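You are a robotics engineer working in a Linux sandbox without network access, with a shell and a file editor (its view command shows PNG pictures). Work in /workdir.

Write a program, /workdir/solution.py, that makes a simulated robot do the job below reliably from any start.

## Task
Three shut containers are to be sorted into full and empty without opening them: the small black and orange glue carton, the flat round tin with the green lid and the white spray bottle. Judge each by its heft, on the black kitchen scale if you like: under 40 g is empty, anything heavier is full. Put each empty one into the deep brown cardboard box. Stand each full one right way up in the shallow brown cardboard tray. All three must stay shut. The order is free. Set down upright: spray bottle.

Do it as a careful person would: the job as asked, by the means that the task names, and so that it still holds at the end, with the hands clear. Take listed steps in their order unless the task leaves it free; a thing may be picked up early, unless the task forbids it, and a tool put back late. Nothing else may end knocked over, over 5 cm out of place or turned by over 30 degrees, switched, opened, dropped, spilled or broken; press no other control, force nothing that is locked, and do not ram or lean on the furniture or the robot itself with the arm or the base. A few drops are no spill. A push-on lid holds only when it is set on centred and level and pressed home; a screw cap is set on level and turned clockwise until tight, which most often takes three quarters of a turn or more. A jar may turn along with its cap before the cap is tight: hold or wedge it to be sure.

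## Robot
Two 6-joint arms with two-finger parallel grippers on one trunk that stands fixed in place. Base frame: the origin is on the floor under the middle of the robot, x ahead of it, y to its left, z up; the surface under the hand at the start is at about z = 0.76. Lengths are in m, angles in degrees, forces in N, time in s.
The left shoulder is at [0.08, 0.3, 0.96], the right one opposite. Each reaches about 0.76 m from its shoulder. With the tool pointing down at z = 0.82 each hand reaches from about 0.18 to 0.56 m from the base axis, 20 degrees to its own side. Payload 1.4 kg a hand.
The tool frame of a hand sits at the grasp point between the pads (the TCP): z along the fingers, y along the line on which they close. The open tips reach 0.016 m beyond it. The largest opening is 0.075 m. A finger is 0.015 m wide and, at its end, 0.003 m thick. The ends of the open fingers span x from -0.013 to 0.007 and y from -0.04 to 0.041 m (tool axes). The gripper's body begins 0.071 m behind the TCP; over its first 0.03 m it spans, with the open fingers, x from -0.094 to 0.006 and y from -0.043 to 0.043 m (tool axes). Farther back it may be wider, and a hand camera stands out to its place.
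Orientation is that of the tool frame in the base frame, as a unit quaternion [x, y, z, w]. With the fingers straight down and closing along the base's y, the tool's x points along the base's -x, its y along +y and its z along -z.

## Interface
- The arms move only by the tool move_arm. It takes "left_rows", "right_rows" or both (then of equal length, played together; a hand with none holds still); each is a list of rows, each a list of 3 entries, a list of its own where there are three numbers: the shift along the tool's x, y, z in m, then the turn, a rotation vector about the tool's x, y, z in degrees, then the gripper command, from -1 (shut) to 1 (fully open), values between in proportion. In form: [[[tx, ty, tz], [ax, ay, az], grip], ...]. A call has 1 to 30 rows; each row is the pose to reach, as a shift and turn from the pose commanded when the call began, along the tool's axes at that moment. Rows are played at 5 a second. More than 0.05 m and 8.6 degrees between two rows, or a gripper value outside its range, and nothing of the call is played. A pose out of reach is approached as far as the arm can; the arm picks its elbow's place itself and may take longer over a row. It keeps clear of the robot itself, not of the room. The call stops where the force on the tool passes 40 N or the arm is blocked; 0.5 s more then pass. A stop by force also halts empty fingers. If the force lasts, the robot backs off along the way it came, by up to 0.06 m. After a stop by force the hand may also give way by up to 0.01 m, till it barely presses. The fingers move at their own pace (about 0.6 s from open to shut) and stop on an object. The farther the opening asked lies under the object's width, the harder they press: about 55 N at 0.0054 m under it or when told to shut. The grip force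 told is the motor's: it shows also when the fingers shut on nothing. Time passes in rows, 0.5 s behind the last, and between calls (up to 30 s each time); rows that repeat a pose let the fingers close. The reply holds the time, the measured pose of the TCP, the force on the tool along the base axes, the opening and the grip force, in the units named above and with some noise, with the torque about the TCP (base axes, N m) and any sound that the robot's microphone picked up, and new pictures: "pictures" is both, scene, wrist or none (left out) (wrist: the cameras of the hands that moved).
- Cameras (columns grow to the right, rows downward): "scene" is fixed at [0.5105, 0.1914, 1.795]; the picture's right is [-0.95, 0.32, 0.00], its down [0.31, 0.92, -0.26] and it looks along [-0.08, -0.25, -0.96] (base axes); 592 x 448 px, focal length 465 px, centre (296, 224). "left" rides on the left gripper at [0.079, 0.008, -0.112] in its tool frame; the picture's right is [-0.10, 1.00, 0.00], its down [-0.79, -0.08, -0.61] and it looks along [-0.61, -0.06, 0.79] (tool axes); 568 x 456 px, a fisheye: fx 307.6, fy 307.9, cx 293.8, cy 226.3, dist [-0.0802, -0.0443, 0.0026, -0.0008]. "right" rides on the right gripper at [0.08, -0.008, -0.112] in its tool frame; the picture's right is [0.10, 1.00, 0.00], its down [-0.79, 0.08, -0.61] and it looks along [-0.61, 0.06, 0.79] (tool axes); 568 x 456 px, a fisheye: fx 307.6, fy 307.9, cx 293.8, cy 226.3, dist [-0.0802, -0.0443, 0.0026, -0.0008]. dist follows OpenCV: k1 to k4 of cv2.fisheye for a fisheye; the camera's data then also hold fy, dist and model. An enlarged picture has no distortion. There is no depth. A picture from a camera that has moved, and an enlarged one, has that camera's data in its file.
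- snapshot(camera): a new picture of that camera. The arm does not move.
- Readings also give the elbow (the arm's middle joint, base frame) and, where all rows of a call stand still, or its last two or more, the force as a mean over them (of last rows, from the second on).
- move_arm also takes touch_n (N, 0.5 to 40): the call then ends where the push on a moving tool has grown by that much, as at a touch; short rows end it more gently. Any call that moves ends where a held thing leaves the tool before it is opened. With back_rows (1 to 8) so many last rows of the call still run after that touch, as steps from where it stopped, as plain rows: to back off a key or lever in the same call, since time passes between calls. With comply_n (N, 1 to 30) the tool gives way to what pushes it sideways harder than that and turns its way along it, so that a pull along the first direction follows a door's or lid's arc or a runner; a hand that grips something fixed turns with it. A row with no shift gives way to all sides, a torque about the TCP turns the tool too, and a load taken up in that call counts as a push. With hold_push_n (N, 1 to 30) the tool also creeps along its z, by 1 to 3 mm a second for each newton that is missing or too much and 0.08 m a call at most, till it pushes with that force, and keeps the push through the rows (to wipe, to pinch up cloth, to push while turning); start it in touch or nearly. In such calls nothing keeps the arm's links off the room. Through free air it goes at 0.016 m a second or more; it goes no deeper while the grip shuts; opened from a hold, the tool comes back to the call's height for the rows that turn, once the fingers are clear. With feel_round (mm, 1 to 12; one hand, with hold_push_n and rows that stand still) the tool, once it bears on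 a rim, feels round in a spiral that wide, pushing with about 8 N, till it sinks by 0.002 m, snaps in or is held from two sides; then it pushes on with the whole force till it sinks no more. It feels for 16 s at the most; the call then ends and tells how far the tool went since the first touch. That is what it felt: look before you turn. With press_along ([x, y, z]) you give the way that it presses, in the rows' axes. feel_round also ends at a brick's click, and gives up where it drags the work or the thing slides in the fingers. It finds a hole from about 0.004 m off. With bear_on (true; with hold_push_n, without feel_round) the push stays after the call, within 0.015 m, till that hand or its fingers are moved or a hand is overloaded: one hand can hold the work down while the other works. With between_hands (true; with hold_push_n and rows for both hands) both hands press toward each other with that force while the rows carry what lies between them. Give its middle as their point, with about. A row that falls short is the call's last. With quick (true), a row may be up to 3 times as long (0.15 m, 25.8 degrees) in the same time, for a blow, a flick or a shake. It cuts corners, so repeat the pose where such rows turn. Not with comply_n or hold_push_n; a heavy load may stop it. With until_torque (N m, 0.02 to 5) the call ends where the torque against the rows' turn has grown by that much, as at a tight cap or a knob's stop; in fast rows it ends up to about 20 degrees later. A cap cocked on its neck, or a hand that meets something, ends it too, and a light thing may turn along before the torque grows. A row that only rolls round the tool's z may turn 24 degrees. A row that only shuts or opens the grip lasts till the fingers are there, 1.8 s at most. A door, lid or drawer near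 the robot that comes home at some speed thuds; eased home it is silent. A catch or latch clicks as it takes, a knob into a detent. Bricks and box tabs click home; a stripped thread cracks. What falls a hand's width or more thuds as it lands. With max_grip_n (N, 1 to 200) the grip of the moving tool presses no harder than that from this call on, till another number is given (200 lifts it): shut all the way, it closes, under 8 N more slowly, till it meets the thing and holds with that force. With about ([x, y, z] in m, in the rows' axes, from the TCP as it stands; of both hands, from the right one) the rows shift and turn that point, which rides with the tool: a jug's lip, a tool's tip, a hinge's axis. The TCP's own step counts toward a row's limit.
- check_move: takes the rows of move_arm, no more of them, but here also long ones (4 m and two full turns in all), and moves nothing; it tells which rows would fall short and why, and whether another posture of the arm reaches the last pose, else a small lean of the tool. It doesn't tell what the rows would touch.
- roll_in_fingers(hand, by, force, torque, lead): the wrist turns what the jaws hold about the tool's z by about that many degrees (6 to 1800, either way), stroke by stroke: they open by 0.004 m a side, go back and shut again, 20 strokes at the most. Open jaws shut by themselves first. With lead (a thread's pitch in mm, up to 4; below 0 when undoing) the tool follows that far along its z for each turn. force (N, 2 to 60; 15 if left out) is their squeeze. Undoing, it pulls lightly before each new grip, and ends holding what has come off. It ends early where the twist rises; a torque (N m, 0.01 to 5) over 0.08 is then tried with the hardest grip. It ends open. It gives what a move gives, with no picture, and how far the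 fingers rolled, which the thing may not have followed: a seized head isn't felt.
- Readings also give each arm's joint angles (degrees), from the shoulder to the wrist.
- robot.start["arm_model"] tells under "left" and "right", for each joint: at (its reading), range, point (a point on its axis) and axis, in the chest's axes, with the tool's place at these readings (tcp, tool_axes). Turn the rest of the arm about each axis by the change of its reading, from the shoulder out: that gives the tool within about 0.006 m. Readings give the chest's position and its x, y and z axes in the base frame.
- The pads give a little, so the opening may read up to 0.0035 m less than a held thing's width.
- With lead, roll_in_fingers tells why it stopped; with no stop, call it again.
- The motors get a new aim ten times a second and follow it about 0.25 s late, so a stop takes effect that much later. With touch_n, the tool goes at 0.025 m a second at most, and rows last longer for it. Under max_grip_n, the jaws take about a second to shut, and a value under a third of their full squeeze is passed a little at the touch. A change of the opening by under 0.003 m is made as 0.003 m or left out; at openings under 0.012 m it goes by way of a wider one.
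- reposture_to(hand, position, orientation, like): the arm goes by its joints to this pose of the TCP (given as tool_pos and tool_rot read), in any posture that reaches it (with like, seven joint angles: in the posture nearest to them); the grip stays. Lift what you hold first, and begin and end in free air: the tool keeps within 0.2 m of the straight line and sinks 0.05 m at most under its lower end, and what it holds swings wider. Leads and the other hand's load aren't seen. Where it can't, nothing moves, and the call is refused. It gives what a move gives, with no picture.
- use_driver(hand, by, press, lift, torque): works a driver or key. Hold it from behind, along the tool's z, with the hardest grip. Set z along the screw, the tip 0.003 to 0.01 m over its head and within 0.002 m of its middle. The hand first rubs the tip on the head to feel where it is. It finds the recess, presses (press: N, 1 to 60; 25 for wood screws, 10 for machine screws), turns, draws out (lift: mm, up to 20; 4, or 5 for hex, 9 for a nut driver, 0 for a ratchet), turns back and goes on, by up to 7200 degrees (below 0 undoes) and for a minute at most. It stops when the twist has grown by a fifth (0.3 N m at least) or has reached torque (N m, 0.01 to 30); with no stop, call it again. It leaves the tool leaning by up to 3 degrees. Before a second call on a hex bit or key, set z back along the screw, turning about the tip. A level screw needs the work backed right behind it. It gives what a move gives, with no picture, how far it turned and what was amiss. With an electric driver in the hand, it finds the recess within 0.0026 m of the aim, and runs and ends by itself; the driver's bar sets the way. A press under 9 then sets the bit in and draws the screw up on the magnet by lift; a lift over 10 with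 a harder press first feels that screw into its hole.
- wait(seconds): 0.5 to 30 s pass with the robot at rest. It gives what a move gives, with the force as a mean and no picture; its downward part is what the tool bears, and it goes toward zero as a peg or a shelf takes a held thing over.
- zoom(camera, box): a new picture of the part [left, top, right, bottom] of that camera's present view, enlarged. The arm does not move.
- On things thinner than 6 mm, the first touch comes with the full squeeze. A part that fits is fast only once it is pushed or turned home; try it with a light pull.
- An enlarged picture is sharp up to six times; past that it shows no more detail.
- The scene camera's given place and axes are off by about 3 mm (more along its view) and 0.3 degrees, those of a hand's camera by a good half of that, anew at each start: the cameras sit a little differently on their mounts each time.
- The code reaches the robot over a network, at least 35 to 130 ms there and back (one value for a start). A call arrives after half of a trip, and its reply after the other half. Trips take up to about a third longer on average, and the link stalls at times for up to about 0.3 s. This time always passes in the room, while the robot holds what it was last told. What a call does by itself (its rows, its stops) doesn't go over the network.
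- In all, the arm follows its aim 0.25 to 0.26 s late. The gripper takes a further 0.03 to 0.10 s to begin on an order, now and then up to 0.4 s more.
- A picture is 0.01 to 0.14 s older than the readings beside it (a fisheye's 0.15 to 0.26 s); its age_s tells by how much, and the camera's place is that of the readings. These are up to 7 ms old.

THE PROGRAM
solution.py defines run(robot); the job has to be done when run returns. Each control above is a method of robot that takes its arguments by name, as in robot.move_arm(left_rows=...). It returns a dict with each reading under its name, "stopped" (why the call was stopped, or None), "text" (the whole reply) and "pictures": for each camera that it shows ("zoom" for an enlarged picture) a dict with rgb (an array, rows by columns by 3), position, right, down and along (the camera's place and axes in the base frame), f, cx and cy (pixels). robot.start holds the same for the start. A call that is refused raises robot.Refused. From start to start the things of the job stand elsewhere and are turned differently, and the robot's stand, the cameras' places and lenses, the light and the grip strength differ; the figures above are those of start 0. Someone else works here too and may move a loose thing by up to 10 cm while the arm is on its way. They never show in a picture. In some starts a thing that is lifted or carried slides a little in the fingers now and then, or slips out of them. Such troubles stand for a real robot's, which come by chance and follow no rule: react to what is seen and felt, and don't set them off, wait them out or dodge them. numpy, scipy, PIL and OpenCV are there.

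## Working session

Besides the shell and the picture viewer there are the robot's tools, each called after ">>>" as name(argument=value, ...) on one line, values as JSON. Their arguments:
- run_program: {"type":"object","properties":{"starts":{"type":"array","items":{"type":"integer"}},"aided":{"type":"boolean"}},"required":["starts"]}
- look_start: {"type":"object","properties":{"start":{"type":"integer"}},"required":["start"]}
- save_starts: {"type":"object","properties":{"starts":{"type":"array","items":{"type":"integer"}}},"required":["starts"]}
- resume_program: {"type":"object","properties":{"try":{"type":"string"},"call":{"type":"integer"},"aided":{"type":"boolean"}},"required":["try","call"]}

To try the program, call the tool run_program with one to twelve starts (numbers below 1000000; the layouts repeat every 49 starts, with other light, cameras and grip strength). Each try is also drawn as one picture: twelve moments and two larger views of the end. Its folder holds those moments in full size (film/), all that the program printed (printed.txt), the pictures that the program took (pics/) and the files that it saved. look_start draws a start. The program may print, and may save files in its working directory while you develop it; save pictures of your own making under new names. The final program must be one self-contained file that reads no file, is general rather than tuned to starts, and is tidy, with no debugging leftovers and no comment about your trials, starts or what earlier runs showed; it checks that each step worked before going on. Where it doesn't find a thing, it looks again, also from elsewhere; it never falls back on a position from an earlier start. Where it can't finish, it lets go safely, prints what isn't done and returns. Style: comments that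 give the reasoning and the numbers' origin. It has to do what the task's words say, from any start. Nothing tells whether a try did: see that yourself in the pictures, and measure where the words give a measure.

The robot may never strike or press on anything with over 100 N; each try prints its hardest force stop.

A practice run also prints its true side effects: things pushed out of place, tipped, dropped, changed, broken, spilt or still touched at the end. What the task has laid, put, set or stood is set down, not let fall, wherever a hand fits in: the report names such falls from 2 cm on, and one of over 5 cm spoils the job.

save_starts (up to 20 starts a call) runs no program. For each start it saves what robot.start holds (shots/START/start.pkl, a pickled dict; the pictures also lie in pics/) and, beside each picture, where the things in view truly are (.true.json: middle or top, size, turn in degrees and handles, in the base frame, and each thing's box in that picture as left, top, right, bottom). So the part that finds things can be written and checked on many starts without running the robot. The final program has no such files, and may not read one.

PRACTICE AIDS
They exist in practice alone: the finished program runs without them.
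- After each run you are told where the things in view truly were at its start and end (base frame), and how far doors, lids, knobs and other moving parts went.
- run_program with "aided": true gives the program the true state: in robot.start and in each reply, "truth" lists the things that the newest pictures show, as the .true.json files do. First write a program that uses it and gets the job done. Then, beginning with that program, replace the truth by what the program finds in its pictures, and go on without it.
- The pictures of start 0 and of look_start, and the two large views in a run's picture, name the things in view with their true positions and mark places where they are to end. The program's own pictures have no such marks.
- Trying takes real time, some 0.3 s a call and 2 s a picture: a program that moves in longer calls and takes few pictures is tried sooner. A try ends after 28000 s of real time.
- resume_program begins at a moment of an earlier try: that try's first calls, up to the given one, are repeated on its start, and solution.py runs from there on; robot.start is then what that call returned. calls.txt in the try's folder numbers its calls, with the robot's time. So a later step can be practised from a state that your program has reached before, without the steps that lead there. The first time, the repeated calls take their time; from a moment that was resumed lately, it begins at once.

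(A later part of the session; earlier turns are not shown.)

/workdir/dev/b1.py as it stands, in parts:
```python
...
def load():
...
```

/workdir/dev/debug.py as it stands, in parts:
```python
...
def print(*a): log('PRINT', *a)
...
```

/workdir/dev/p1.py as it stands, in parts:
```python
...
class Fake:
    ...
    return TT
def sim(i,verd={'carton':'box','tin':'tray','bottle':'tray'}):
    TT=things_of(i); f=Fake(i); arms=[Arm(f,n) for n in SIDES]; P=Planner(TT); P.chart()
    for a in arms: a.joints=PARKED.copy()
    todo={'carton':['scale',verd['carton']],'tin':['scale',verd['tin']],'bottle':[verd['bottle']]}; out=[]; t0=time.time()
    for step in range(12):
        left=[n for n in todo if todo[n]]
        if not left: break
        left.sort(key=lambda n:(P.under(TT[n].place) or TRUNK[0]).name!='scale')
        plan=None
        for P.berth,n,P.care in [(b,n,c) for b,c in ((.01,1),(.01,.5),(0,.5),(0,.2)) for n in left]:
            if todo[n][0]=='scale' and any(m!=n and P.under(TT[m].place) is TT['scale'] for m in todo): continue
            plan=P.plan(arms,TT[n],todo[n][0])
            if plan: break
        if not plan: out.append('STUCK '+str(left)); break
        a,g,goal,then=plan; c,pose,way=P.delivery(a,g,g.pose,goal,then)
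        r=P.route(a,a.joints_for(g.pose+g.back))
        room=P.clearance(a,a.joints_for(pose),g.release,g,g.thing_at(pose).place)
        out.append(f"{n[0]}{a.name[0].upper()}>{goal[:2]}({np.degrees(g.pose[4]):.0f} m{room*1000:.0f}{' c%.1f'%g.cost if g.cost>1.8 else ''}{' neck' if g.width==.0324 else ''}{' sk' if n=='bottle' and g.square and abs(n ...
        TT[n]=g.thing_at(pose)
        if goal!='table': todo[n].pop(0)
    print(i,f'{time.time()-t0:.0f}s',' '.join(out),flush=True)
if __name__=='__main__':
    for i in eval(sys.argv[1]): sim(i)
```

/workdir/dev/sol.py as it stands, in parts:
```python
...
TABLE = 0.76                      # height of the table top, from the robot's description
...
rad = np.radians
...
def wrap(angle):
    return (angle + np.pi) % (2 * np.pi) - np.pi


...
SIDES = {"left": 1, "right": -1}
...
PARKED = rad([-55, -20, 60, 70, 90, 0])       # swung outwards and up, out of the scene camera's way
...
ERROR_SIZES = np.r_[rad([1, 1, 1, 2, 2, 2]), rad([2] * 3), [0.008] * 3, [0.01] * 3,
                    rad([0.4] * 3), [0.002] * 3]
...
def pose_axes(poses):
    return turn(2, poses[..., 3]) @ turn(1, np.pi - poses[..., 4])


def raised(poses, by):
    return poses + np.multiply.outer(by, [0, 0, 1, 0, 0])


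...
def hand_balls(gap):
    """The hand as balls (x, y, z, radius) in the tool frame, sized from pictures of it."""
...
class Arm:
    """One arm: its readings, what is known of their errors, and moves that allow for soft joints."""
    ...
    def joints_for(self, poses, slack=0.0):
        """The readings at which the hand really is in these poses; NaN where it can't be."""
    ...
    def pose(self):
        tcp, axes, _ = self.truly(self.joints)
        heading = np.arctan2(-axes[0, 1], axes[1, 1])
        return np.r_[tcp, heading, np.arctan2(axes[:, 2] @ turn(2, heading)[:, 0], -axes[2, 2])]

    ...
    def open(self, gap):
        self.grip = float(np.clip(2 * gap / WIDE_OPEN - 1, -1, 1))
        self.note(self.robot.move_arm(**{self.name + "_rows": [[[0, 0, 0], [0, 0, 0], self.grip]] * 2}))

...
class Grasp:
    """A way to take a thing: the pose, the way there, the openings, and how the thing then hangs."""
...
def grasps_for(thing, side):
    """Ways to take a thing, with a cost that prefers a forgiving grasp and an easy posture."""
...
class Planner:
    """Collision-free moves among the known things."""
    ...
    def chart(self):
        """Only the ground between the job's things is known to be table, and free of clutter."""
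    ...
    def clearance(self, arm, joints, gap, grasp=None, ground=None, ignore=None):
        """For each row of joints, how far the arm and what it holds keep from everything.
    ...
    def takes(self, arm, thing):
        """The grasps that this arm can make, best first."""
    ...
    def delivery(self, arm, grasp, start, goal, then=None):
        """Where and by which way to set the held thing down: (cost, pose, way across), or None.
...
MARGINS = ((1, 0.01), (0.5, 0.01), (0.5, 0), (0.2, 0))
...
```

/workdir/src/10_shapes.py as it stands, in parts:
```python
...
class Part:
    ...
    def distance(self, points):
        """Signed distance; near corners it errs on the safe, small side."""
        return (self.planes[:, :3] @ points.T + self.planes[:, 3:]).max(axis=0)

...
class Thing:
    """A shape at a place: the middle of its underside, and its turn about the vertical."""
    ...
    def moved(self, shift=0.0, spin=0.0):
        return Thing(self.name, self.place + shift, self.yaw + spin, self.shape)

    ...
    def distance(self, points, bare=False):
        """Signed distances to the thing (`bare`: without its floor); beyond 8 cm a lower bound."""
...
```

```bash
cd /workdir/dev; export OMP_NUM_THREADS=1 OPENBLAS_NUM_THREADS=1; python3 - <<'E'
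s=open('p1.py').read()
s=s.replace("def sim(i,verd={'carton':'box','tin':'tray','bottle':'tray'}):","def sim(i,seed=0,verd={'carton':'box','tin':'tray','bottle':'tray'}):")
s=s.replace("f=Fake(i); arms=[Arm(f,n) for n in SIDES]; P=Planner(TT); P.chart()","f=Fake(i); arms=[Arm(f,n) for n in SIDES]; perturb(TT,arms,i,seed); P=Planner(TT); P.chart()")
s=s.replace("def sim(","""def perturb(TT,arms,i,seed):
    if not seed: return
    r=np.random.default_rng(1000*seed+i); d=np.r_[r.normal(0,.004,2),0]
    for n in TT: TT[n]=TT[n].moved(d+np.r_[r.normal(0,.002,2),0],r.normal(0,.02))
    for a in arms: a.errors=r.normal(0,1,21)*ERROR_SIZES*np.r_[[.7]*9,[.4]*6,[1]*6]
def sim(""")
s=s.replace("print(i,f'{time","print(i,seed,f'{time").replace("for i in eval(sys.argv[1]): sim(i)","for seed in eval(sys.argv[2]) if len(sys.argv)>2 else [0]:\n        for i in eval(sys.argv[1]): sim(i,seed)")
s=s.replace("((.01,1),(.01,.5),(0,.5),(0,.2))","[m[::-1] for m in MARGINS]")
s=s.replace("if not plan: out.append('STUCK '+str(left)); break","if not plan: out.append('STUCK '+str([(n,todo[n][0]) for n in left])); import pickle; pickle.dump(({n:(t.place,t.yaw) for n,t in TT.items()},[a.errors for a in arms],P.footprints,P.resting,todo),open(f'/tmp/stuck_{i}_{seed}.pkl','wb')); break")
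open('p1.py','w').write(s)
E
(timeout 570 python3 p1.py "range(0,49)" "[1,2]" > /tmp/pa.txt & timeout 570 python3 p1.py "range(0,49)" "[3,4]" > /tmp/pb.txt; wait); cat /tmp/pa.txt /tmp/pb.txt | wc -l;  sort -n /tmp/pa.txt /tmp/pb.txt | grep -E "STUCK|LOW|NOROUTE|Error"
```

```text
196
0 1 2s cR>sc(-10 m20) cR>bo(-10 m10) bL>tr(75 m20) STUCK [('tin', 'scale')]
0 2 5s cR>sc(-10 m20) cR>bo(20 m10) bL>tr(75 m20) tL>ta(45 m14 c2.9 LOW) tR>sc(25 m17) tR>ta(25 m17) tL>tr(45 m9)
0 3 6s cR>sc(-10 m20) cR>bo(-10 m10) bL>tr(75 m20) tL>ta(45 m14 c3.5 LOW NOBERTH) tR>sc(25 m17) tR>ta(25 m17) tL>tr(38 m9)
0 4 15s cR>sc(-10 m20) cR>bo(-10 m10) bL>tr(60 m21) tR>ta(25 m17 c2.4 LOW NOBERTH) tR>sc(25 m17) tR>ta(25 m17) tL>tr(45 m7)
4 3 5s cR>sc(0 m22) cR>bo(30 m10) tL>ta(45 m14 c1.9) tR>sc(25 m17) tR>ta(25 m17) tL>tr(25 m17) STUCK [('bottle', 'tray')]
11 1 41s cR>sc(50 m11 c1.9) cR>bo(0 m10) bR>tr(75 m20) tR>sc(25 m17) tR>ta(25 m17 LOW) tL>tr(38 m11 LOW)
11 2 47s cR>sc(-30 m14 c3.5) cR>bo(0 m10) bR>tr(75 m20) tR>sc(31 m16) tR>ta(25 m17 LOW) tL>tr(38 m3 LOW)
11 3 42s cR>sc(50 m11 c1.9) cR>bo(0 m10) bR>tr(75 m20) tR>sc(25 m17) tR>ta(25 m17 LOW) tL>tr(45 m9 LOW)
11 4 47s cR>sc(40 m21) cR>bo(0 m10) bR>tr(75 m20) tR>sc(25 m17) tR>ta(25 m17 LOW) tL>tr(45 m9 LOW)
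26 2 5s cR>sc(40 m21 c2.5) cR>bo(20 m10) tR>sc(45 m14) tR>ta(25 m17) tL>tr(25 m17) bL>tr(88 m20 LOW)
26 3 5s cR>sc(40 m21 c2.1) cR>bo(20 m10) tR>sc(38 m15) tR>ta(25 m17) tL>tr(25 m17) bL>tr(88 m20 LOW)
38 1 6s cR>sc(10 m23) cR>bo(10 m10) bR>tr(88 m20 NOROUTE) tR>sc(45 m14 c3.0) tR>ta(25 m17) tL>tr(38 m5)
38 3 38s cR>sc(10 m23) cR>bo(10 m10) bL>tr(88 m20 c5.5 sk) tL>ta(45 m14) tR>sc(25 m17) tR>ta(25 m17 LOW) tL>tr(31 m14 LOW)
38 4 5s cR>sc(10 m23) cR>bo(10 m10) tR>sc(25 m17 c2.8 LOW) tR>tr(45 m6) bR>tr(88 m20 LOW)
42 4 4s cR>sc(20 m23) cR>bo(10 m10) tR>sc(45 m14) tR>ta(25 m17) tL>tr(31 m16) bR>tr(88 m20 NOROUTE)
47 2 46s cR>sc(10 m23) cR>bo(10 m10) bR>tr(88 m20) tR>sc(45 m14 c2.2) tR>ta(25 m17 LOW) tL>tr(31 m12 LOW)
```

```bash
cd /workdir/dev; export OMP_NUM_THREADS=1 OPENBLAS_NUM_THREADS=1; cat > p5.py <<'E'
from p1 import *
import pickle
np.set_printoptions(precision=1,suppress=True,linewidth=200)
def state(i,seed):
    T,E,fp,rs,todo=pickle.load(open(f'/tmp/stuck_{i}_{seed}.pkl','rb'))
    TT={n:Thing(n,*a) for n,a in T.items()}; arms=[Arm(Fake(0),n) for n in SIDES]
    for a,e in zip(arms,E): a.errors=e; a.joints=PARKED.copy()
    P=Planner(TT); P.footprints,P.resting=fp,rs; P.chart(); return TT,arms,P,todo
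if __name__=='__main__':
    TT,arms,P,todo=state(*map(int,sys.argv[1:3])); n=[n for n in todo if todo[n]][0]; t=TT[n]
    for k,x in TT.items(): print(k,x.place*1000,np.degrees(x.yaw).round())
    P.care,P.berth=MARGINS[-1]
    for a in arms:
        for g in grasps_for(t,a.side):
            q=a.joints_for(np.array([g.pose+s*g.back for s in np.linspace(0,1,5)]+[raised(g.pose,.03)]))
            q2=a.joints_for(g.pose,rad(8))
            if np.isnan(q2).any(): continue
            room=P.clearance(a,q,g.gap,ground=t.place,ignore=n)
            print(a.name,np.degrees(wrap(g.pose[3:])),g.gap,g.width,np.degrees(q2),'room',room*1000)
        print('takes',[(np.degrees(wrap(g.pose[3:])).round().tolist(),bool(P.delivery(a,g,g.pose,todo[n][0])),bool(P.delivery(a,g,g.pose,'table'))) for g in P.takes(a,t)])
E
python3 p5.py 0 1 | cut -c1-170; python3 p5.py 4 3 | cut -c1-600 | grep -v "left \[" | tail -50
```

```text
box [ 532.1 -268.   760. ] 90.0
tray [583.2 178.5 760. ] -89.0
bottle [582.3 228.4 764. ] 136.0
carton [ 532. -238.  764.] 270.0
tin [ 597.8 -103.7  760. ] -1.0
scale [ 528.7 -522.9  760. ] -0.0
left [-66.9  45. ] 0.075 0.066 [ 32.1  82.5  21.6  38.6  67.3 -25.4] room [-1000. -1000. -1000. -1000. -1000. -1000.]
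left [-56.9  45. ] 0.075 0.066 [ 33.5  81.3  24.4  34.   74.8 -16.3] room [   -1.6 -1000.  -1000.  -1000.  -1000.  -1000. ]
left [-46.9  45. ] 0.075 0.066 [35.1 76.6 34.2 27.2 82.7 -7.8] room [   -1.7     3.      5.1     6.8 -1000.      5.1]
left [-36.9  45. ] 0.075 0.066 [36.7 75.7 36.2 25.8 90.8  0.6] room [-3.6 -1.   2.5  4.1  5.7  2.5]
left [-26.9  45. ] 0.075 0.066 [38.3 77.3 32.8 28.3 98.9  9. ] room [   -9.     -3.5    -0.7     1.3 -1000.     -0.7]
left [-16.9  45. ] 0.075 0.066 [ 39.8  82.6  21.6  36.1 106.7  17.6] room [-1000. -1000. -1000. -1000. -1000. -1000.]
takes []
right [-50.  31.] 0.075 0.066 [ 24.3  79.8  21.6  66.5 116.4  67.5] room [-1000. -1000. -1000. -1000. -1000. -1000.]
right [-50.  38.] 0.075 0.066 [ 26.3  80.5  21.6  64.4 123.4  68.2] room [-1000. -1000. -1000. -1000. -1000. -1000.]
right [-50.  45.] 0.075 0.066 [ 28.3  77.4  30.2  57.7 130.5  68.6] room [   -1.7     5.2     6.7 -1000.  -1000.      6.7]
right [-40.  25.] 0.075 0.066 [ 22.2  79.5  21.6  64.3 108.3  55.9] room [-1000. -1000. -1000. -1000. -1000. -1000.]
right [-40.  31.] 0.075 0.066 [ 23.9  75.7  29.9  57.1 113.9  56.1] room [  -12.2    -6.7 -1000.  -1000.  -1000.  -1000. ]
right [-40.  38.] 0.075 0.066 [ 25.8  69.5  44.4  45.9 120.5  56. ] room [-7.  -2.6  0.8  3.4  5.8  0.8]
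right [-40.  45.] 0.075 0.066 [ 27.8  66.2  53.5  37.  127.2  55.4] room [-1.7 -1.   3.7  5.2  6.7  3.7]
right [-30.  25.] 0.075 0.066 [ 21.8  78.8  23.1  60.2 105.5  45.3] room [  -10. -1000. -1000. -1000. -1000. -1000.]
right [-30.  31.] 0.075 0.066 [ 23.3  69.   43.8  45.5 110.5  45.2] room [-13.3  -8.9  -4.3  -0.7   2.6  -4.3]
right [-30.  38.] 0.075 0.066 [ 25.1  63.6  56.6  33.8 116.4  44.6] room [-11.6  -5.8  -2.1   0.6   3.2  -2.1]
right [-30.  45.] 0.075 0.066 [ 26.9  60.3  66.1  23.  122.4  43.3] room [-7.5 -2.5 -0.3  2.   3.9 -0.3]
right [-20.  25.] 0.075 0.066 [ 21.4  73.1  34.7  51.4 102.2  35. ] room [  -13.7   -13.3    -6.9 -1000.  -1000.     -6.9]
right [-20.  31.] 0.075 0.066 [ 22.7  65.2  51.7  37.8 106.4  34.7] room [-12.9 -11.7  -5.7  -1.9   0.9  -5.7]
right [-20.  38.] 0.075 0.066 [ 24.2  59.9  64.6  24.8 111.4  33.8] room [-14.1  -9.4  -3.8  -0.9   1.6  -3.8]
right [-20.  45.] 0.075 0.066 [ 25.7  56.5  74.6  12.6 116.4  32.3] room [-12.1  -7.1  -2.2   0.1   2.3  -2.2]
right [-10.  25.] 0.075 0.066 [20.9 70.4 40.4 46.4 98.4 25. ] room [-12.9 -12.9  -6.9  -3.3  -0.4  -6.9]
right [-10.  31.] 0.075 0.066 [ 21.9  62.8  56.8  32.3 101.7  24.6] room [-14.  -13.1  -8.6  -3.1   0.4  -8.6]
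right [-10.  38.] 0.075 0.066 [ 23.1  57.4  70.1  18.3 105.5  23.7] room [-13.9 -13.8 -11.   -2.4   0.7 -11. ]
right [-10.  45.] 0.075 0.066 [ 24.3  54.   80.4   5.1 109.4  22.3] room [-13.8 -12.7 -10.2  -1.8   1.  -10.2]
right [ 0. 25.] 0.075 0.066 [20.3 68.9 43.5 43.4 94.3 15.2] room [-12.1 -12.1  -6.9  -3.6   0.1  -6.9]
right [ 0. 31.] 0.075 0.066 [21.  61.3 60.  28.8 96.5 14.9] room [-13.4 -13.1  -8.6  -4.9  -0.1  -8.6]
right [ 0. 38.] 0.075 0.066 [21.8 55.8 73.6 14.1 99.1 14.2] room [-12.1 -12.1 -11.3  -6.9  -1.5 -11.3]
right [ 0. 45.] 0.075 0.066 [ 22.7  52.4  84.2   0.2 101.7  13.1] room [-14.5 -12.2 -12.2  -6.9  -2.9 -12.2]
right [10. 25.] 0.075 0.066 [19.7 68.3 44.8 42.  90.1  5.5] room [-9.9 -9.9 -9.1 -4.5 -1.  -9.1]
right [10. 31.] 0.075 0.066 [20.  60.6 61.5 27.1 91.1  5.3] room [-9.4 -9.4 -9.4 -4.9 -1.1 -9.4]
right [10. 38.] 0.075 0.066 [20.5 55.  75.4 11.9 92.4  5. ] room [-13.4 -13.4  -8.8  -7.   -1.5  -8.8]
right [10. 45.] 0.075 0.066 [20.9 51.5 86.2 -2.4 93.6  4.4] room [-9.9 -9.9 -9.  -8.3 -3.6 -9. ]
right [20. 25.] 0.075 0.066 [19.1 68.4 44.5 42.2 85.8 -4.2] room [-17.7  -9.8  -6.9  -3.6   0.8  -6.9]
right [20. 31.] 0.075 0.066 [19.1 60.6 61.5 27.  85.6 -4.2] room [-21.4 -16.6  -8.6  -4.9  -0.1  -8.6]
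right [20. 38.] 0.075 0.066 [19.1 54.9 75.5 11.7 85.5 -4.2] room [-14.9 -14.9 -14.9  -7.   -1.5 -14.9]
right [20. 45.] 0.075 0.066 [19.  51.4 86.5 -2.8 85.4 -4.1] room [-13.2 -10.5 -10.5 -10.5  -7.  -10.5]
right [30. 25.] 0.075 0.066 [ 18.6  69.3  42.6  44.   81.5 -13.9] room [-16.7  -2.7  -0.4   4.    8.2  -0.4]
right [30. 31.] 0.075 0.066 [ 18.2  61.3  60.   28.7  80.2 -13.7] room [-23.2 -16.6  -4.6   1.3   6.6  -4.6]
right [30. 38.] 0.075 0.066 [ 17.7  55.6  74.1  13.5  78.7 -13.3] room [-25.8 -25.8 -18.9  -3.9   5.  -18.9]
right [30. 45.] 0.075 0.066 [ 17.2  52.   85.2  -0.9  77.3 -12.7] room [-21.7 -21.7 -21.7 -21.7  -7.  -21.7]
right [40. 25.] 0.075 0.066 [ 18.   71.2  38.7  47.6  77.5 -23.8] room [   -8.8    -2.7     8.7     8.7 -1000.      8.7]
right [40. 31.] 0.075 0.066 [ 17.3  62.8  56.9  32.2  75.1 -23.5] room [-12.9  -9.1  -1.6   6.4  10.1  -1.6]
right [40. 38.] 0.075 0.066 [ 16.4  56.9  71.1  17.3  72.3 -22.8] room [-14.4 -14.4 -14.4  -3.9   8.  -14.4]
right [40. 45.] 0.075 0.066 [ 15.5  53.3  82.1   3.2  69.4 -21.8] room [-18. -18. -18. -18.  -7. -18.]
right [50. 25.] 0.075 0.066 [ 17.5  74.6  31.7  53.4  73.8 -33.8] room [   -0.6    -0.     13.2 -1000.  -1000.     13.2]
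right [50. 31.] 0.075 0.066 [ 16.5  65.2  51.8  37.6  70.3 -33.6] room [-5.9 -3.   8.3 13.4 17.8  8.3]
right [50. 38.] 0.075 0.066 [ 15.2  59.2  66.1  23.2  66.3 -32.8] room [-11.7  -7.6   3.9   3.9  11.1   3.9]
right [50. 45.] 0.075 0.066 [ 14.   55.4  77.    9.9  62.2 -31.5] room [-12.6 -12.6   0.9   0.9   0.9   0.9]
right [60. 25.] 0.075 0.066 [ 17.1  79.5  21.6  61.4  70.5 -44.1] room [-1000. -1000. -1000. -1000. -1000. -1000.]
right [60. 31.] 0.075 0.066 [ 15.8  69.   43.9  45.3  66.2 -44. ] room [-7.1 -3.  12.  22.6 22.6 12. ]
right [60. 38.] 0.075 0.066 [ 14.3  62.6  58.7  31.6  61.  -43.4] room [-13.3  -7.6   7.4  19.9  19.9   7.4]
right [60. 45.] 0.075 0.066 [ 12.7  58.7  69.5  19.3  55.8 -42.2] room [-12.1 -10.7   1.8  16.8  17.4   1.8]
right [70. 31.] 0.075 0.066 [ 15.3  75.6  30.2  56.8  62.8 -54.9] room [   -4.3    -3.  -1000.  -1000.  -1000.  -1000. ]
right [70. 38.] 0.075 0.066 [ 13.5  67.8  47.7  43.   56.7 -54.8] room [-8.  -7.6  7.4 18.4 18.4  7.4]
right [70. 45.] 0.075 0.066 [ 11.7  63.7  58.6  32.   50.6 -54. ] room [-12.4 -12.4   1.8  16.8  19.1   1.8]
right [80. 31.] 0.075 0.066 [ 14.9  79.8  21.6  66.2  60.3 -66.2] room [-1000. -1000. -1000. -1000. -1000. -1000.]
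right [80. 38.] 0.075 0.066 [ 12.9  78.1  26.6  60.4  53.6 -66.8] room [  -10.1 -1000.  -1000.  -1000.  -1000.  -1000. ]
right [80. 45.] 0.075 0.066 [ 11.   72.1  41.   49.5  46.8 -66.9] room [-13.2 -13.2  -5.8  -5.8  -5.8  -5.8]
takes []
right [ -7.1 110. ] 0.05 0.0324 [ 42.1  89.4  19.9 -48.3 140.4 -19.2] room [-1000.     20.2    20.2    20.2    20.2 -1000. ]
right [  2.9 100. ] 0.075 0.0324 [ 39.8  67.9  51.1 -40.4 130.8  -4.6] room [38.  38.6 38.6 38.6 38.6 56.5]
right [  2.9 100. ] 0.06 0.0324 [ 39.8  67.9  51.1 -40.4 130.8  -4.6] room [38.  38.6 38.6 38.6 38.6 56.5]
right [  2.9 100. ] 0.05 0.0324 [ 39.8  67.9  51.1 -40.4 130.8  -4.6] room [38.  38.6 38.6 38.6 38.6 56.5]
right [  2.9 110. ] 0.075 0.0324 [ 39.9  74.9  48.5 -57.6 129.3 -12.2] room [20.2 20.2 20.2 20.2 20.2 43.9]
right [  2.9 110. ] 0.06 0.0324 [ 39.9  74.9  48.5 -57.6 129.3 -12.2] room [20.2 20.2 20.2 20.2 20.2 43.9]
right [  2.9 110. ] 0.05 0.0324 [ 39.9  74.9  48.5 -57.6 129.3 -12.2] room [20.2 20.2 20.2 20.2 20.2 43.9]
right [ 12.9 100. ] 0.075 0.0324 [ 37.1  62.7  61.1 -44.  118.3  -2.3] room [39.6 38.6 38.6 38.6 38.6 58.2]
right [ 12.9 100. ] 0.06 0.0324 [ 37.1  62.7  61.1 -44.  118.3  -2.3] room [39.6 38.6 38.6 38.6 38.6 58.2]
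right [ 12.9 100. ] 0.05 0.0324 [ 37.1  62.7  61.1 -44.  118.3  -2.3] room [39.6 38.6 38.6 38.6 38.6 58.2]
right [ 12.9 110. ] 0.075 0.0324 [ 37.1  69.1  59.8 -60.3 117.3  -6.9] room [30.6 30.5 30.4 30.3 30.2 41.5]
right [ 12.9 110. ] 0.06 0.0324 [ 37.1  69.1  59.8 -60.3 117.3  -6.9] room [30.6 30.5 30.4 30.3 30.2 41.5]
right [ 12.9 110. ] 0.05 0.0324 [ 37.1  69.1  59.8 -60.3 117.3  -6.9] room [30.6 30.5 30.4 30.3 30.2 41.5]
right [ 22.9 100. ] 0.075 0.0324 [ 33.9  60.   66.3 -45.9 105.3  -0.4] room [45.  38.6 38.6 38.6 38.6 59. ]
right [ 22.9 100. ] 0.06 0.0324 [ 33.9  60.   66.3 -45.9 105.3  -0.4] room [45.  38.6 38.6 38.6 38.6 59. ]
right [ 22.9 100. ] 0.05 0.0324 [ 33.9  60.   66.3 -45.9 105.3  -0.4] room [45.  38.6 38.6 38.6 38.6 59. ]
right [ 22.9 110. ] 0.075 0.0324 [ 34.   66.2  65.5 -61.6 104.8  -2.5] room [   37.3    35.7    37.2    37.2 -1000.     46.5]
right [ 22.9 110. ] 0.06 0.0324 [ 34.   66.2  65.5 -61.6 104.8  -2.5] room [   37.3    35.7    37.2    37.2 -1000.     46.5]
right [ 22.9 110. ] 0.05 0.0324 [ 34.   66.2  65.5 -61.6 104.8  -2.5] room [   37.3    35.7    37.2    37.2 -1000.     46.5]
right [ 32.9 100. ] 0.075 0.0324 [ 30.6  59.2  67.8 -46.3  92.1   1.3] room [45.7 48.1 38.6 38.6 38.6 59.3]
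right [ 32.9 100. ] 0.06 0.0324 [ 30.6  59.2  67.8 -46.3  92.1   1.3] room [45.7 48.1 38.6 38.6 38.6 59.3]
right [ 32.9 100. ] 0.05 0.0324 [ 30.6  59.2  67.8 -46.3  92.1   1.3] room [45.7 48.1 38.6 38.6 38.6 59.3]
right [ 32.9 110. ] 0.075 0.0324 [ 30.6  65.4  67.2 -61.8  92.1   1.6] room [   37.9    37.9    37.1    37.9 -1000.     48. ]
right [ 32.9 110. ] 0.06 0.0324 [ 30.6  65.4  67.2 -61.8  92.1   1.6] room [   37.9    37.9    37.1    37.9 -1000.     48. ]
right [ 32.9 110. ] 0.05 0.0324 [ 30.6  65.4  67.2 -61.8  92.1   1.6] room [   37.9    37.9    37.1    37.9 -1000.     48. ]
right [ 42.9 100. ] 0.075 0.0324 [ 27.4  60.3  65.7 -45.5  78.9   3. ] room [44.9 47.3 49.4 50.1 38.6 59.1]
right [ 42.9 100. ] 0.06 0.0324 [ 27.4  60.3  65.7 -45.5  78.9   3. ] room [44.9 47.3 49.4 50.1 38.6 59.1]
right [ 42.9 100. ] 0.05 0.0324 [ 27.4  60.3  65.7 -45.5  78.9   3. ] room [44.9 47.3 49.4 50.1 38.6 59.1]
right [ 42.9 110. ] 0.075 0.0324 [ 27.3  66.5  65.  -61.1  79.4   5.5] room [37.5 37.4 37.4 37.3 35.6 46.3]
right [ 42.9 110. ] 0.06 0.0324 [ 27.3  66.5  65.  -61.1  79.4   5.5] room [37.5 37.4 37.4 37.3 35.6 46.3]
right [ 42.9 110. ] 0.05 0.0324 [ 27.3  66.5  65.  -61.1  79.4   5.5] room [37.5 37.4 37.4 37.3 35.6 46.3]
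right [ 52.9 100. ] 0.075 0.0324 [ 24.3  63.3  59.8 -43.2  66.    4.9] room [42.4 40.8 46.9 41.9 28.4 58.3]
right [ 52.9 100. ] 0.06 0.0324 [ 24.3  63.3  59.8 -43.2  66.    4.9] room [42.4 40.8 46.9 41.9 28.4 58.3]
right [ 52.9 100. ] 0.05 0.0324 [ 24.3  63.3  59.8 -43.2  66.    4.9] room [42.4 40.8 46.9 41.9 28.4 58.3]
right [ 52.9 110. ] 0.075 0.0324 [ 24.2  69.7  58.6 -59.3  67.    9.9] room [35.8 35.7 35.5 35.3 35.1 41.1]
right [ 52.9 110. ] 0.06 0.0324 [ 24.2  69.7  58.6 -59.3  67.    9.9] room [35.8 35.7 35.5 35.3 35.1 41.1]
right [ 52.9 110. ] 0.05 0.0324 [ 24.2  69.7  58.6 -59.3  67.    9.9] room [35.8 35.7 35.5 35.3 35.1 41.1]
right [ 62.9 100. ] 0.075 0.0324 [ 21.7  68.9  48.9 -39.1  53.4   7.1] room [47.4 42.3 39.3 23.9  8.4 64.8]
right [ 62.9 100. ] 0.06 0.0324 [ 21.7  68.9  48.9 -39.1  53.4   7.1] room [47.4 42.3 39.3 23.9  8.4 64.8]
right [ 62.9 100. ] 0.05 0.0324 [ 21.7  68.9  48.9 -39.1  53.4   7.1] room [47.4 42.3 39.3 23.9  8.4 64.8]
right [ 62.9 110. ] 0.075 0.0324 [ 21.6  75.9  46.4 -55.8  55.1  14.9] room [32.7 32.3 31.9 31.5 24.2 42.4]
right [ 62.9 110. ] 0.06 0.0324 [ 21.6  75.9  46.4 -55.8  55.1  14.9] room [32.7 32.3 31.9 31.5 24.2 42.4]
right [ 62.9 110. ] 0.05 0.0324 [ 21.6  75.9  46.4 -55.8  55.1  14.9] room [32.7 32.3 31.9 31.5 24.2 42.4]
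right [ 72.9 100. ] 0.075 0.0324 [ 19.5  81.   25.1 -29.3  41.5  10. ] room [   36.7    42.9    27.1    10.1    -6.8 -1000. ]
right [ 72.9 100. ] 0.06 0.0324 [ 19.5  81.   25.1 -29.3  41.5  10. ] room [   36.7    42.9    27.1    10.1    -6.8 -1000. ]
right [ 72.9 100. ] 0.05 0.0324 [ 19.5  81.   25.1 -29.3  41.5  10. ] room [   36.7    42.9    27.1    10.1    -6.8 -1000. ]
right [ 72.9 110. ] 0.075 0.0324 [ 19.4  89.2  19.9 -47.1  43.9  21.5] room [-1000.     26.8    25.9    24.2    13.9 -1000. ]
right [ 72.9 110. ] 0.06 0.0324 [ 19.4  89.2  19.9 -47.1  43.9  21.5] room [-1000.     26.8    25.9    24.2    13.9 -1000. ]
right [ 72.9 110. ] 0.05 0.0324 [ 19.4  89.2  19.9 -47.1  43.9  21.5] room [-1000.     26.8    25.9    24.2    13.9 -1000. ]
takes [([59.0, 88.0], False, False)]
```

```bash
cd /workdir/dev; export OMP_NUM_THREADS=1 OPENBLAS_NUM_THREADS=1; cat > p6.py <<'E'
from p5 import *
TT,arms,P,todo=state(0,1); t=TT['tin']
for h,tilt in ((-50,45),(-40,45),(-60,45),(-70,45),(50,25),(55,20),(60,31),(90,30)):
    g=Grasp(t,(0,0),.003,rad(h),rad(tilt),.066,.075,0,False); B=hand_balls(.075); pts=g.pose[:3]+B[:,:3]@pose_axes(g.pose).T
    out=[]
    for n in ('box','tray'):
        d=TT[n].distance(pts)-B[:,3]; k=np.argsort(d)[:3]; out.append((n,(d[k]*1000).round(1).tolist(),(B[k[0]]*1000).round().tolist(),((pts[k[0]]-[0,0,TABLE])*1000).round().tolist()))
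    print(h,tilt,out[0],((pts[:,2]-B[:,3]-TABLE)[B[:,2]<=0].min()*1000).round(1))
E
python3 p6.py; python3 p5.py 4 3 | cut -c1-150 | grep -v -E "0.0324" | tail -50
```

```text
-50 45 ('box', [-1.7, 5.2, 6.7], [-67.0, -50.0, -42.0, 13.0], [565.0, -143.0, 96.0]) 14.4
-40 45 ('box', [-1.7, -1.7, 1.5], [-67.0, -50.0, -42.0, 13.0], [572.0, -148.0, 96.0]) 14.4
-60 45 ('box', [0.5, 12.9, 13.0], [-67.0, -50.0, -42.0, 13.0], [559.0, -137.0, 96.0]) 14.4
-70 45 ('box', [7.8, 19.8, 20.5], [-67.0, -50.0, -42.0, 13.0], [554.0, -130.0, 96.0]) 14.4
50 25 ('box', [-0.6, -0.6, 3.7], [-4.0, -36.0, -66.0, 12.0], [606.0, -150.0, 82.0]) 16.7
55 20 ('box', [4.0, 5.6, 5.6], [-4.0, -18.0, -66.0, 12.0], [598.0, -134.0, 84.0]) 17.0
60 31 ('box', [-7.1, 0.2, 0.2], [-4.0, -18.0, -66.0, 12.0], [595.0, -145.0, 79.0]) 16.2
90 30 ('box', [-22.7, -2.1, -2.0], [85.0, 0.0, -120.0, 26.0], [598.0, -244.0, 82.0]) 16.3
box [ 574.5 -163.9  760. ] 6.0
tray [503.8 243.6 760. ] 103.0
scale [ 526.  -463.6  760. ] 0.0
bottle [679.6 101.  760. ] 79.0
carton [ 544.7 -167.   764. ] 186.0
tin [515.3 195.  764. ] 388.0
left [-81.2  88. ] 0.075 0.024 [  4.3  74.1  22.3   4.8  12.8 -11.4] room [-1000. -1000. -1000. -1000. -1000. -1000.]
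left [-81.2  88. ] 0.075 0.024 [  3.5  73.9  22.3   5.6  12.1 -12. ] room [-1000. -1000. -1000. -1000. -1000. -1000.]
left [-73.2  88. ] 0.075 0.024 [  4.9  63.5  44.  -10.7  21.3  -6.8] room [   54.8    55.4    56.1    56.8 -1000.     84.8]
left [-73.2  88. ] 0.075 0.024 [  4.2  62.3  46.3 -11.6  20.6  -7. ] room [   54.8    55.4    56.1    56.8 -1000.     84.8]
takes []
right [68.8 88. ] 0.075 0.024 [21.  71.9 19.9  2.8 46.6 -3.7] room [-1000.     50.4    51.1    51.8    52.4 -1000. ]
right [58.8 88. ] 0.075 0.024 [23.6 66.4 30.6 -3.5 59.2 -2. ] room [   65.1    50.4    51.1    51.8    52.4 -1000. ]
right [58.8 88. ] 0.075 0.024 [23.2 62.7 37.9 -7.  58.8 -2. ] room [58.7 50.4 51.1 51.8 52.4 79.8]
right [50.8 88. ] 0.075 0.024 [25.6 60.5 42.2 -9.7 69.2 -0.9] room [76.5 63.3 51.1 51.8 52.4 79.8]
right [50.8 88. ] 0.075 0.024 [ 25.3  57.6  47.7 -12.3  68.9  -1. ] room [70.9 57.6 51.1 51.8 52.4 79.8]
takes [([59.0, 88.0], False, False)]
```

```bash
cd /workdir/dev; export OMP_NUM_THREADS=1 OPENBLAS_NUM_THREADS=1; cat > p7.py <<'E'
from p5 import *
t=Thing('bottle',[.6,0,TABLE],0)
def fits(g):
    checks=[(g.gap,s) for s in np.linspace(0,.6,6)]+([] if g.square else [(g.width+.006,0)])
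    return 1000*min((t.distance((g.pose+s*g.back)[:3]+hand_balls(gap)[:,:3]@pose_axes(g.pose).T)-hand_balls(gap)[:,3]).min() for gap,s in checks)
print('collar, headings',list(range(0,181,15)))
for tips in (.191,.195,.199):
  for tilt in (90,100,110):
    for gap in (.075,.06,.05,.044):
        print(tips,tilt,gap,np.array([fits(Grasp(t,(0,0),tips,rad(h),rad(tilt),.0324,gap,0,False)) for h in range(0,181,15)]))
for flip in (0,180):
  for deeper in (.008,0):
    for tilt in (48,60,75,88):
        print(flip,deeper,tilt,np.array([fits(Grasp(t,(0,0),.234,rad(flip+s),rad(tilt),.024,.075,0,deeper=deeper)) for s in (0,10,20,28,35,42)]))
E
python3 p7.py
```

```text
collar, headings [0, 15, 30, 45, 60, 75, 90, 105, 120, 135, 150, 165, 180]
0.191 90 0.075 [  3.3  -2.2 -10.3  -8.5  -4.4  -7.3  -7.   -2.9  -7.8  -8.1  -6.1  -0.3   3.3]
0.191 90 0.06 [  3.3  -2.2 -10.3  -8.5  -9.8  -5.   -0.   -3.2  -7.8  -8.1  -6.1  -0.3   3.3]
0.191 90 0.05 [  3.3  -2.2 -10.3  -9.3  -8.4  -0.2   1.6  -4.9  -7.8  -8.1  -6.1  -0.3   3.3]
0.191 90 0.044 [  3.3  -2.2 -10.3  -9.9  -6.3   2.    3.3  -4.1  -7.8  -8.1  -6.1  -0.3   3.3]
0.191 100 0.075 [ 3.3 -3.  -6.7 -7.4 -3.  -6.1 -5.7 -1.6 -3.2 -2.3 -2.9  1.   3.3]
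0.191 100 0.06 [ 3.3 -3.  -6.7 -7.4 -8.3 -5.4  0.4  2.9 -3.2 -2.3 -2.9  1.   3.3]
0.191 100 0.05 [ 3.3 -3.  -6.7 -9.1 -5.9 -0.8  2.8  2.1 -3.2 -2.3 -2.9  1.   3.3]
0.191 100 0.044 [ 3.3 -3.  -6.7 -9.4 -4.4  2.1  3.3  1.1 -3.2 -2.3 -2.9  1.   3.3]
0.191 110 0.075 [ 3.3  0.2 -5.6 -7.9 -4.5 -5.3 -4.2 -0.7  3.2  3.3  3.2  3.2  3.3]
0.191 110 0.06 [ 3.3  0.2 -5.6 -7.9 -7.1 -4.4  0.7  3.2  3.2  3.3  3.2  3.2  3.3]
0.191 110 0.05 [ 3.3  0.2 -5.6 -9.2 -4.4 -1.   3.3  3.2  3.2  3.3  3.2  3.2  3.3]
0.191 110 0.044 [ 3.3  0.2 -5.6 -9.9 -2.6  1.7  3.3  3.2  3.2  3.3  3.2  3.2  3.3]
0.195 90 0.075 [  3.3  -2.2 -10.3  -8.5  -4.3  -7.1  -7.   -3.4 -10.9 -11.2  -7.3  -1.9   3.3]
0.195 90 0.06 [  3.3  -2.2 -10.3  -8.5  -9.7  -5.4  -2.6  -3.5 -10.9 -11.2  -7.3  -1.9   3.3]
0.195 90 0.05 [  3.3  -2.2 -10.3  -8.8  -8.4  -0.5  -0.6  -4.9 -10.9 -11.2  -7.3  -1.9   3.3]
0.195 90 0.044 [  3.3  -2.2 -10.3  -9.9  -6.7   2.    1.2  -4.1 -10.9 -11.2  -7.3  -1.9   3.3]
0.195 100 0.075 [ 3.3 -3.  -7.3 -7.8 -3.  -6.3 -5.7 -2.2 -5.7 -5.5 -6.1 -0.7  3.3]
0.195 100 0.06 [ 3.3 -3.  -7.3 -7.8 -8.8 -5.4  0.1  1.2 -5.7 -5.5 -6.1 -0.7  3.3]
0.195 100 0.05 [ 3.3 -3.  -7.3 -9.1 -7.2 -1.1  2.5 -0.2 -5.7 -5.5 -6.1 -0.7  3.3]
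0.195 100 0.044 [ 3.3 -3.  -7.3 -9.7 -4.7  1.4  3.3  0.6 -5.7 -5.5 -6.1 -0.7  3.3]
0.195 110 0.075 [ 3.3  0.2 -5.7 -7.9 -4.8 -5.3 -4.5 -1.5  1.6  1.6  1.4  2.5  3.3]
0.195 110 0.06 [ 3.3  0.2 -5.7 -7.9 -7.7 -4.8  0.3  3.2  1.6  1.6  1.4  2.5  3.3]
0.195 110 0.05 [ 3.3  0.2 -5.7 -9.2 -4.8 -1.   3.3  3.2  1.6  1.6  1.4  2.5  3.3]
0.195 110 0.044 [ 3.3  0.2 -5.7 -9.9 -4.1  1.3  3.3  3.2  1.6  1.6  1.4  2.5  3.3]
0.199 90 0.075 [  3.3  -2.5 -10.3  -8.5  -4.6  -7.4  -7.   -3.4 -10.9 -10.4  -7.3  -1.6   3.3]
0.199 90 0.06 [  3.3  -2.5 -10.3  -8.5  -9.3  -5.7  -5.1  -5.3 -10.9 -10.4  -7.3  -1.6   3.3]
0.199 90 0.05 [  3.3  -2.5 -10.3  -9.4  -8.4  -0.9  -3.1  -4.9 -10.9 -10.4  -7.3  -1.6   3.3]
0.199 90 0.044 [  3.3  -2.5 -10.3  -9.8  -6.9   2.   -1.6  -4.1 -10.9 -10.4  -7.3  -1.6   3.3]
0.199 100 0.075 [ 3.3 -3.  -7.9 -8.1 -3.2 -6.5 -6.5 -3.1 -7.4 -8.4 -9.1 -0.7  3.3]
0.199 100 0.06 [ 3.3 -3.  -7.9 -8.1 -8.8 -5.4 -0.6 -1.9 -7.4 -8.4 -9.1 -0.7  3.3]
0.199 100 0.05 [ 3.3 -3.  -7.9 -8.6 -7.6 -1.5  1.3 -2.7 -7.4 -8.4 -9.1 -0.7  3.3]
0.199 100 0.044 [  3.3  -3.   -7.9 -10.1  -5.    1.    2.8  -0.9  -7.6  -8.4  -9.1  -0.7   3.3]
0.199 110 0.075 [ 3.3  0.2 -6.3 -7.9 -4.8 -5.5 -5.3 -3.3 -0.9 -1.6 -1.8  0.   3.3]
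0.199 110 0.06 [ 3.3  0.2 -6.3 -7.9 -7.8 -5.2 -0.1  2.1 -0.9 -1.6 -1.8  0.   3.3]
0.199 110 0.05 [ 3.3  0.2 -6.3 -9.2 -7.2 -1.   3.2  0.3 -0.9 -1.6 -1.8  0.   3.3]
0.199 110 0.044 [ 3.3  0.2 -6.3 -9.5 -4.6  1.   3.3  2.1 -0.9 -1.6 -1.8  0.   3.3]
0 0.008 48 [15.  15.  12.1  7.6  3.4  0.4]
0 0.008 60 [ 3.9  3.9  3.9  1.7 -2.8 -5.8]
0 0.008 75 [-5.4 -6.4 -3.1 -4.5 -2.9 -6.7]
0 0.008 88 [-3.2 -4.2 -1.1 -2.6 -3.3 -5.6]
0 0 48 [16.4 15.8 11.   6.   0.7 -3.1]
0 0 60 [ 3.9  3.9  3.9  0.8 -3.2 -6.1]
0 0 75 [ 0.7  0.7  0.7  0.7 -2.5 -5.9]
0 0 88 [ 4.2  3.1  5.9  0.6 -2.8 -5.5]
180 0.008 48 [21.6 20.1 15.6 12.   8.2  3.8]
180 0.008 60 [21.6 19.3 14.7 11.1  8.6  4. ]
180 0.008 75 [20.8 18.6 13.7 10.1  8.3  5. ]
180 0.008 88 [18.3 17.3 12.5  9.5  6.6  4.4]
180 0 48 [21.6 19.9 14.9 11.4  9.6  6.3]
180 0 60 [21.6 19.3 14.8 10.8  8.9  5.7]
180 0 75 [21.6 18.7 13.8  9.9  7.7  5.6]
180 0 88 [21.6 18.1 12.5  9.9  6.3  4.3]
```

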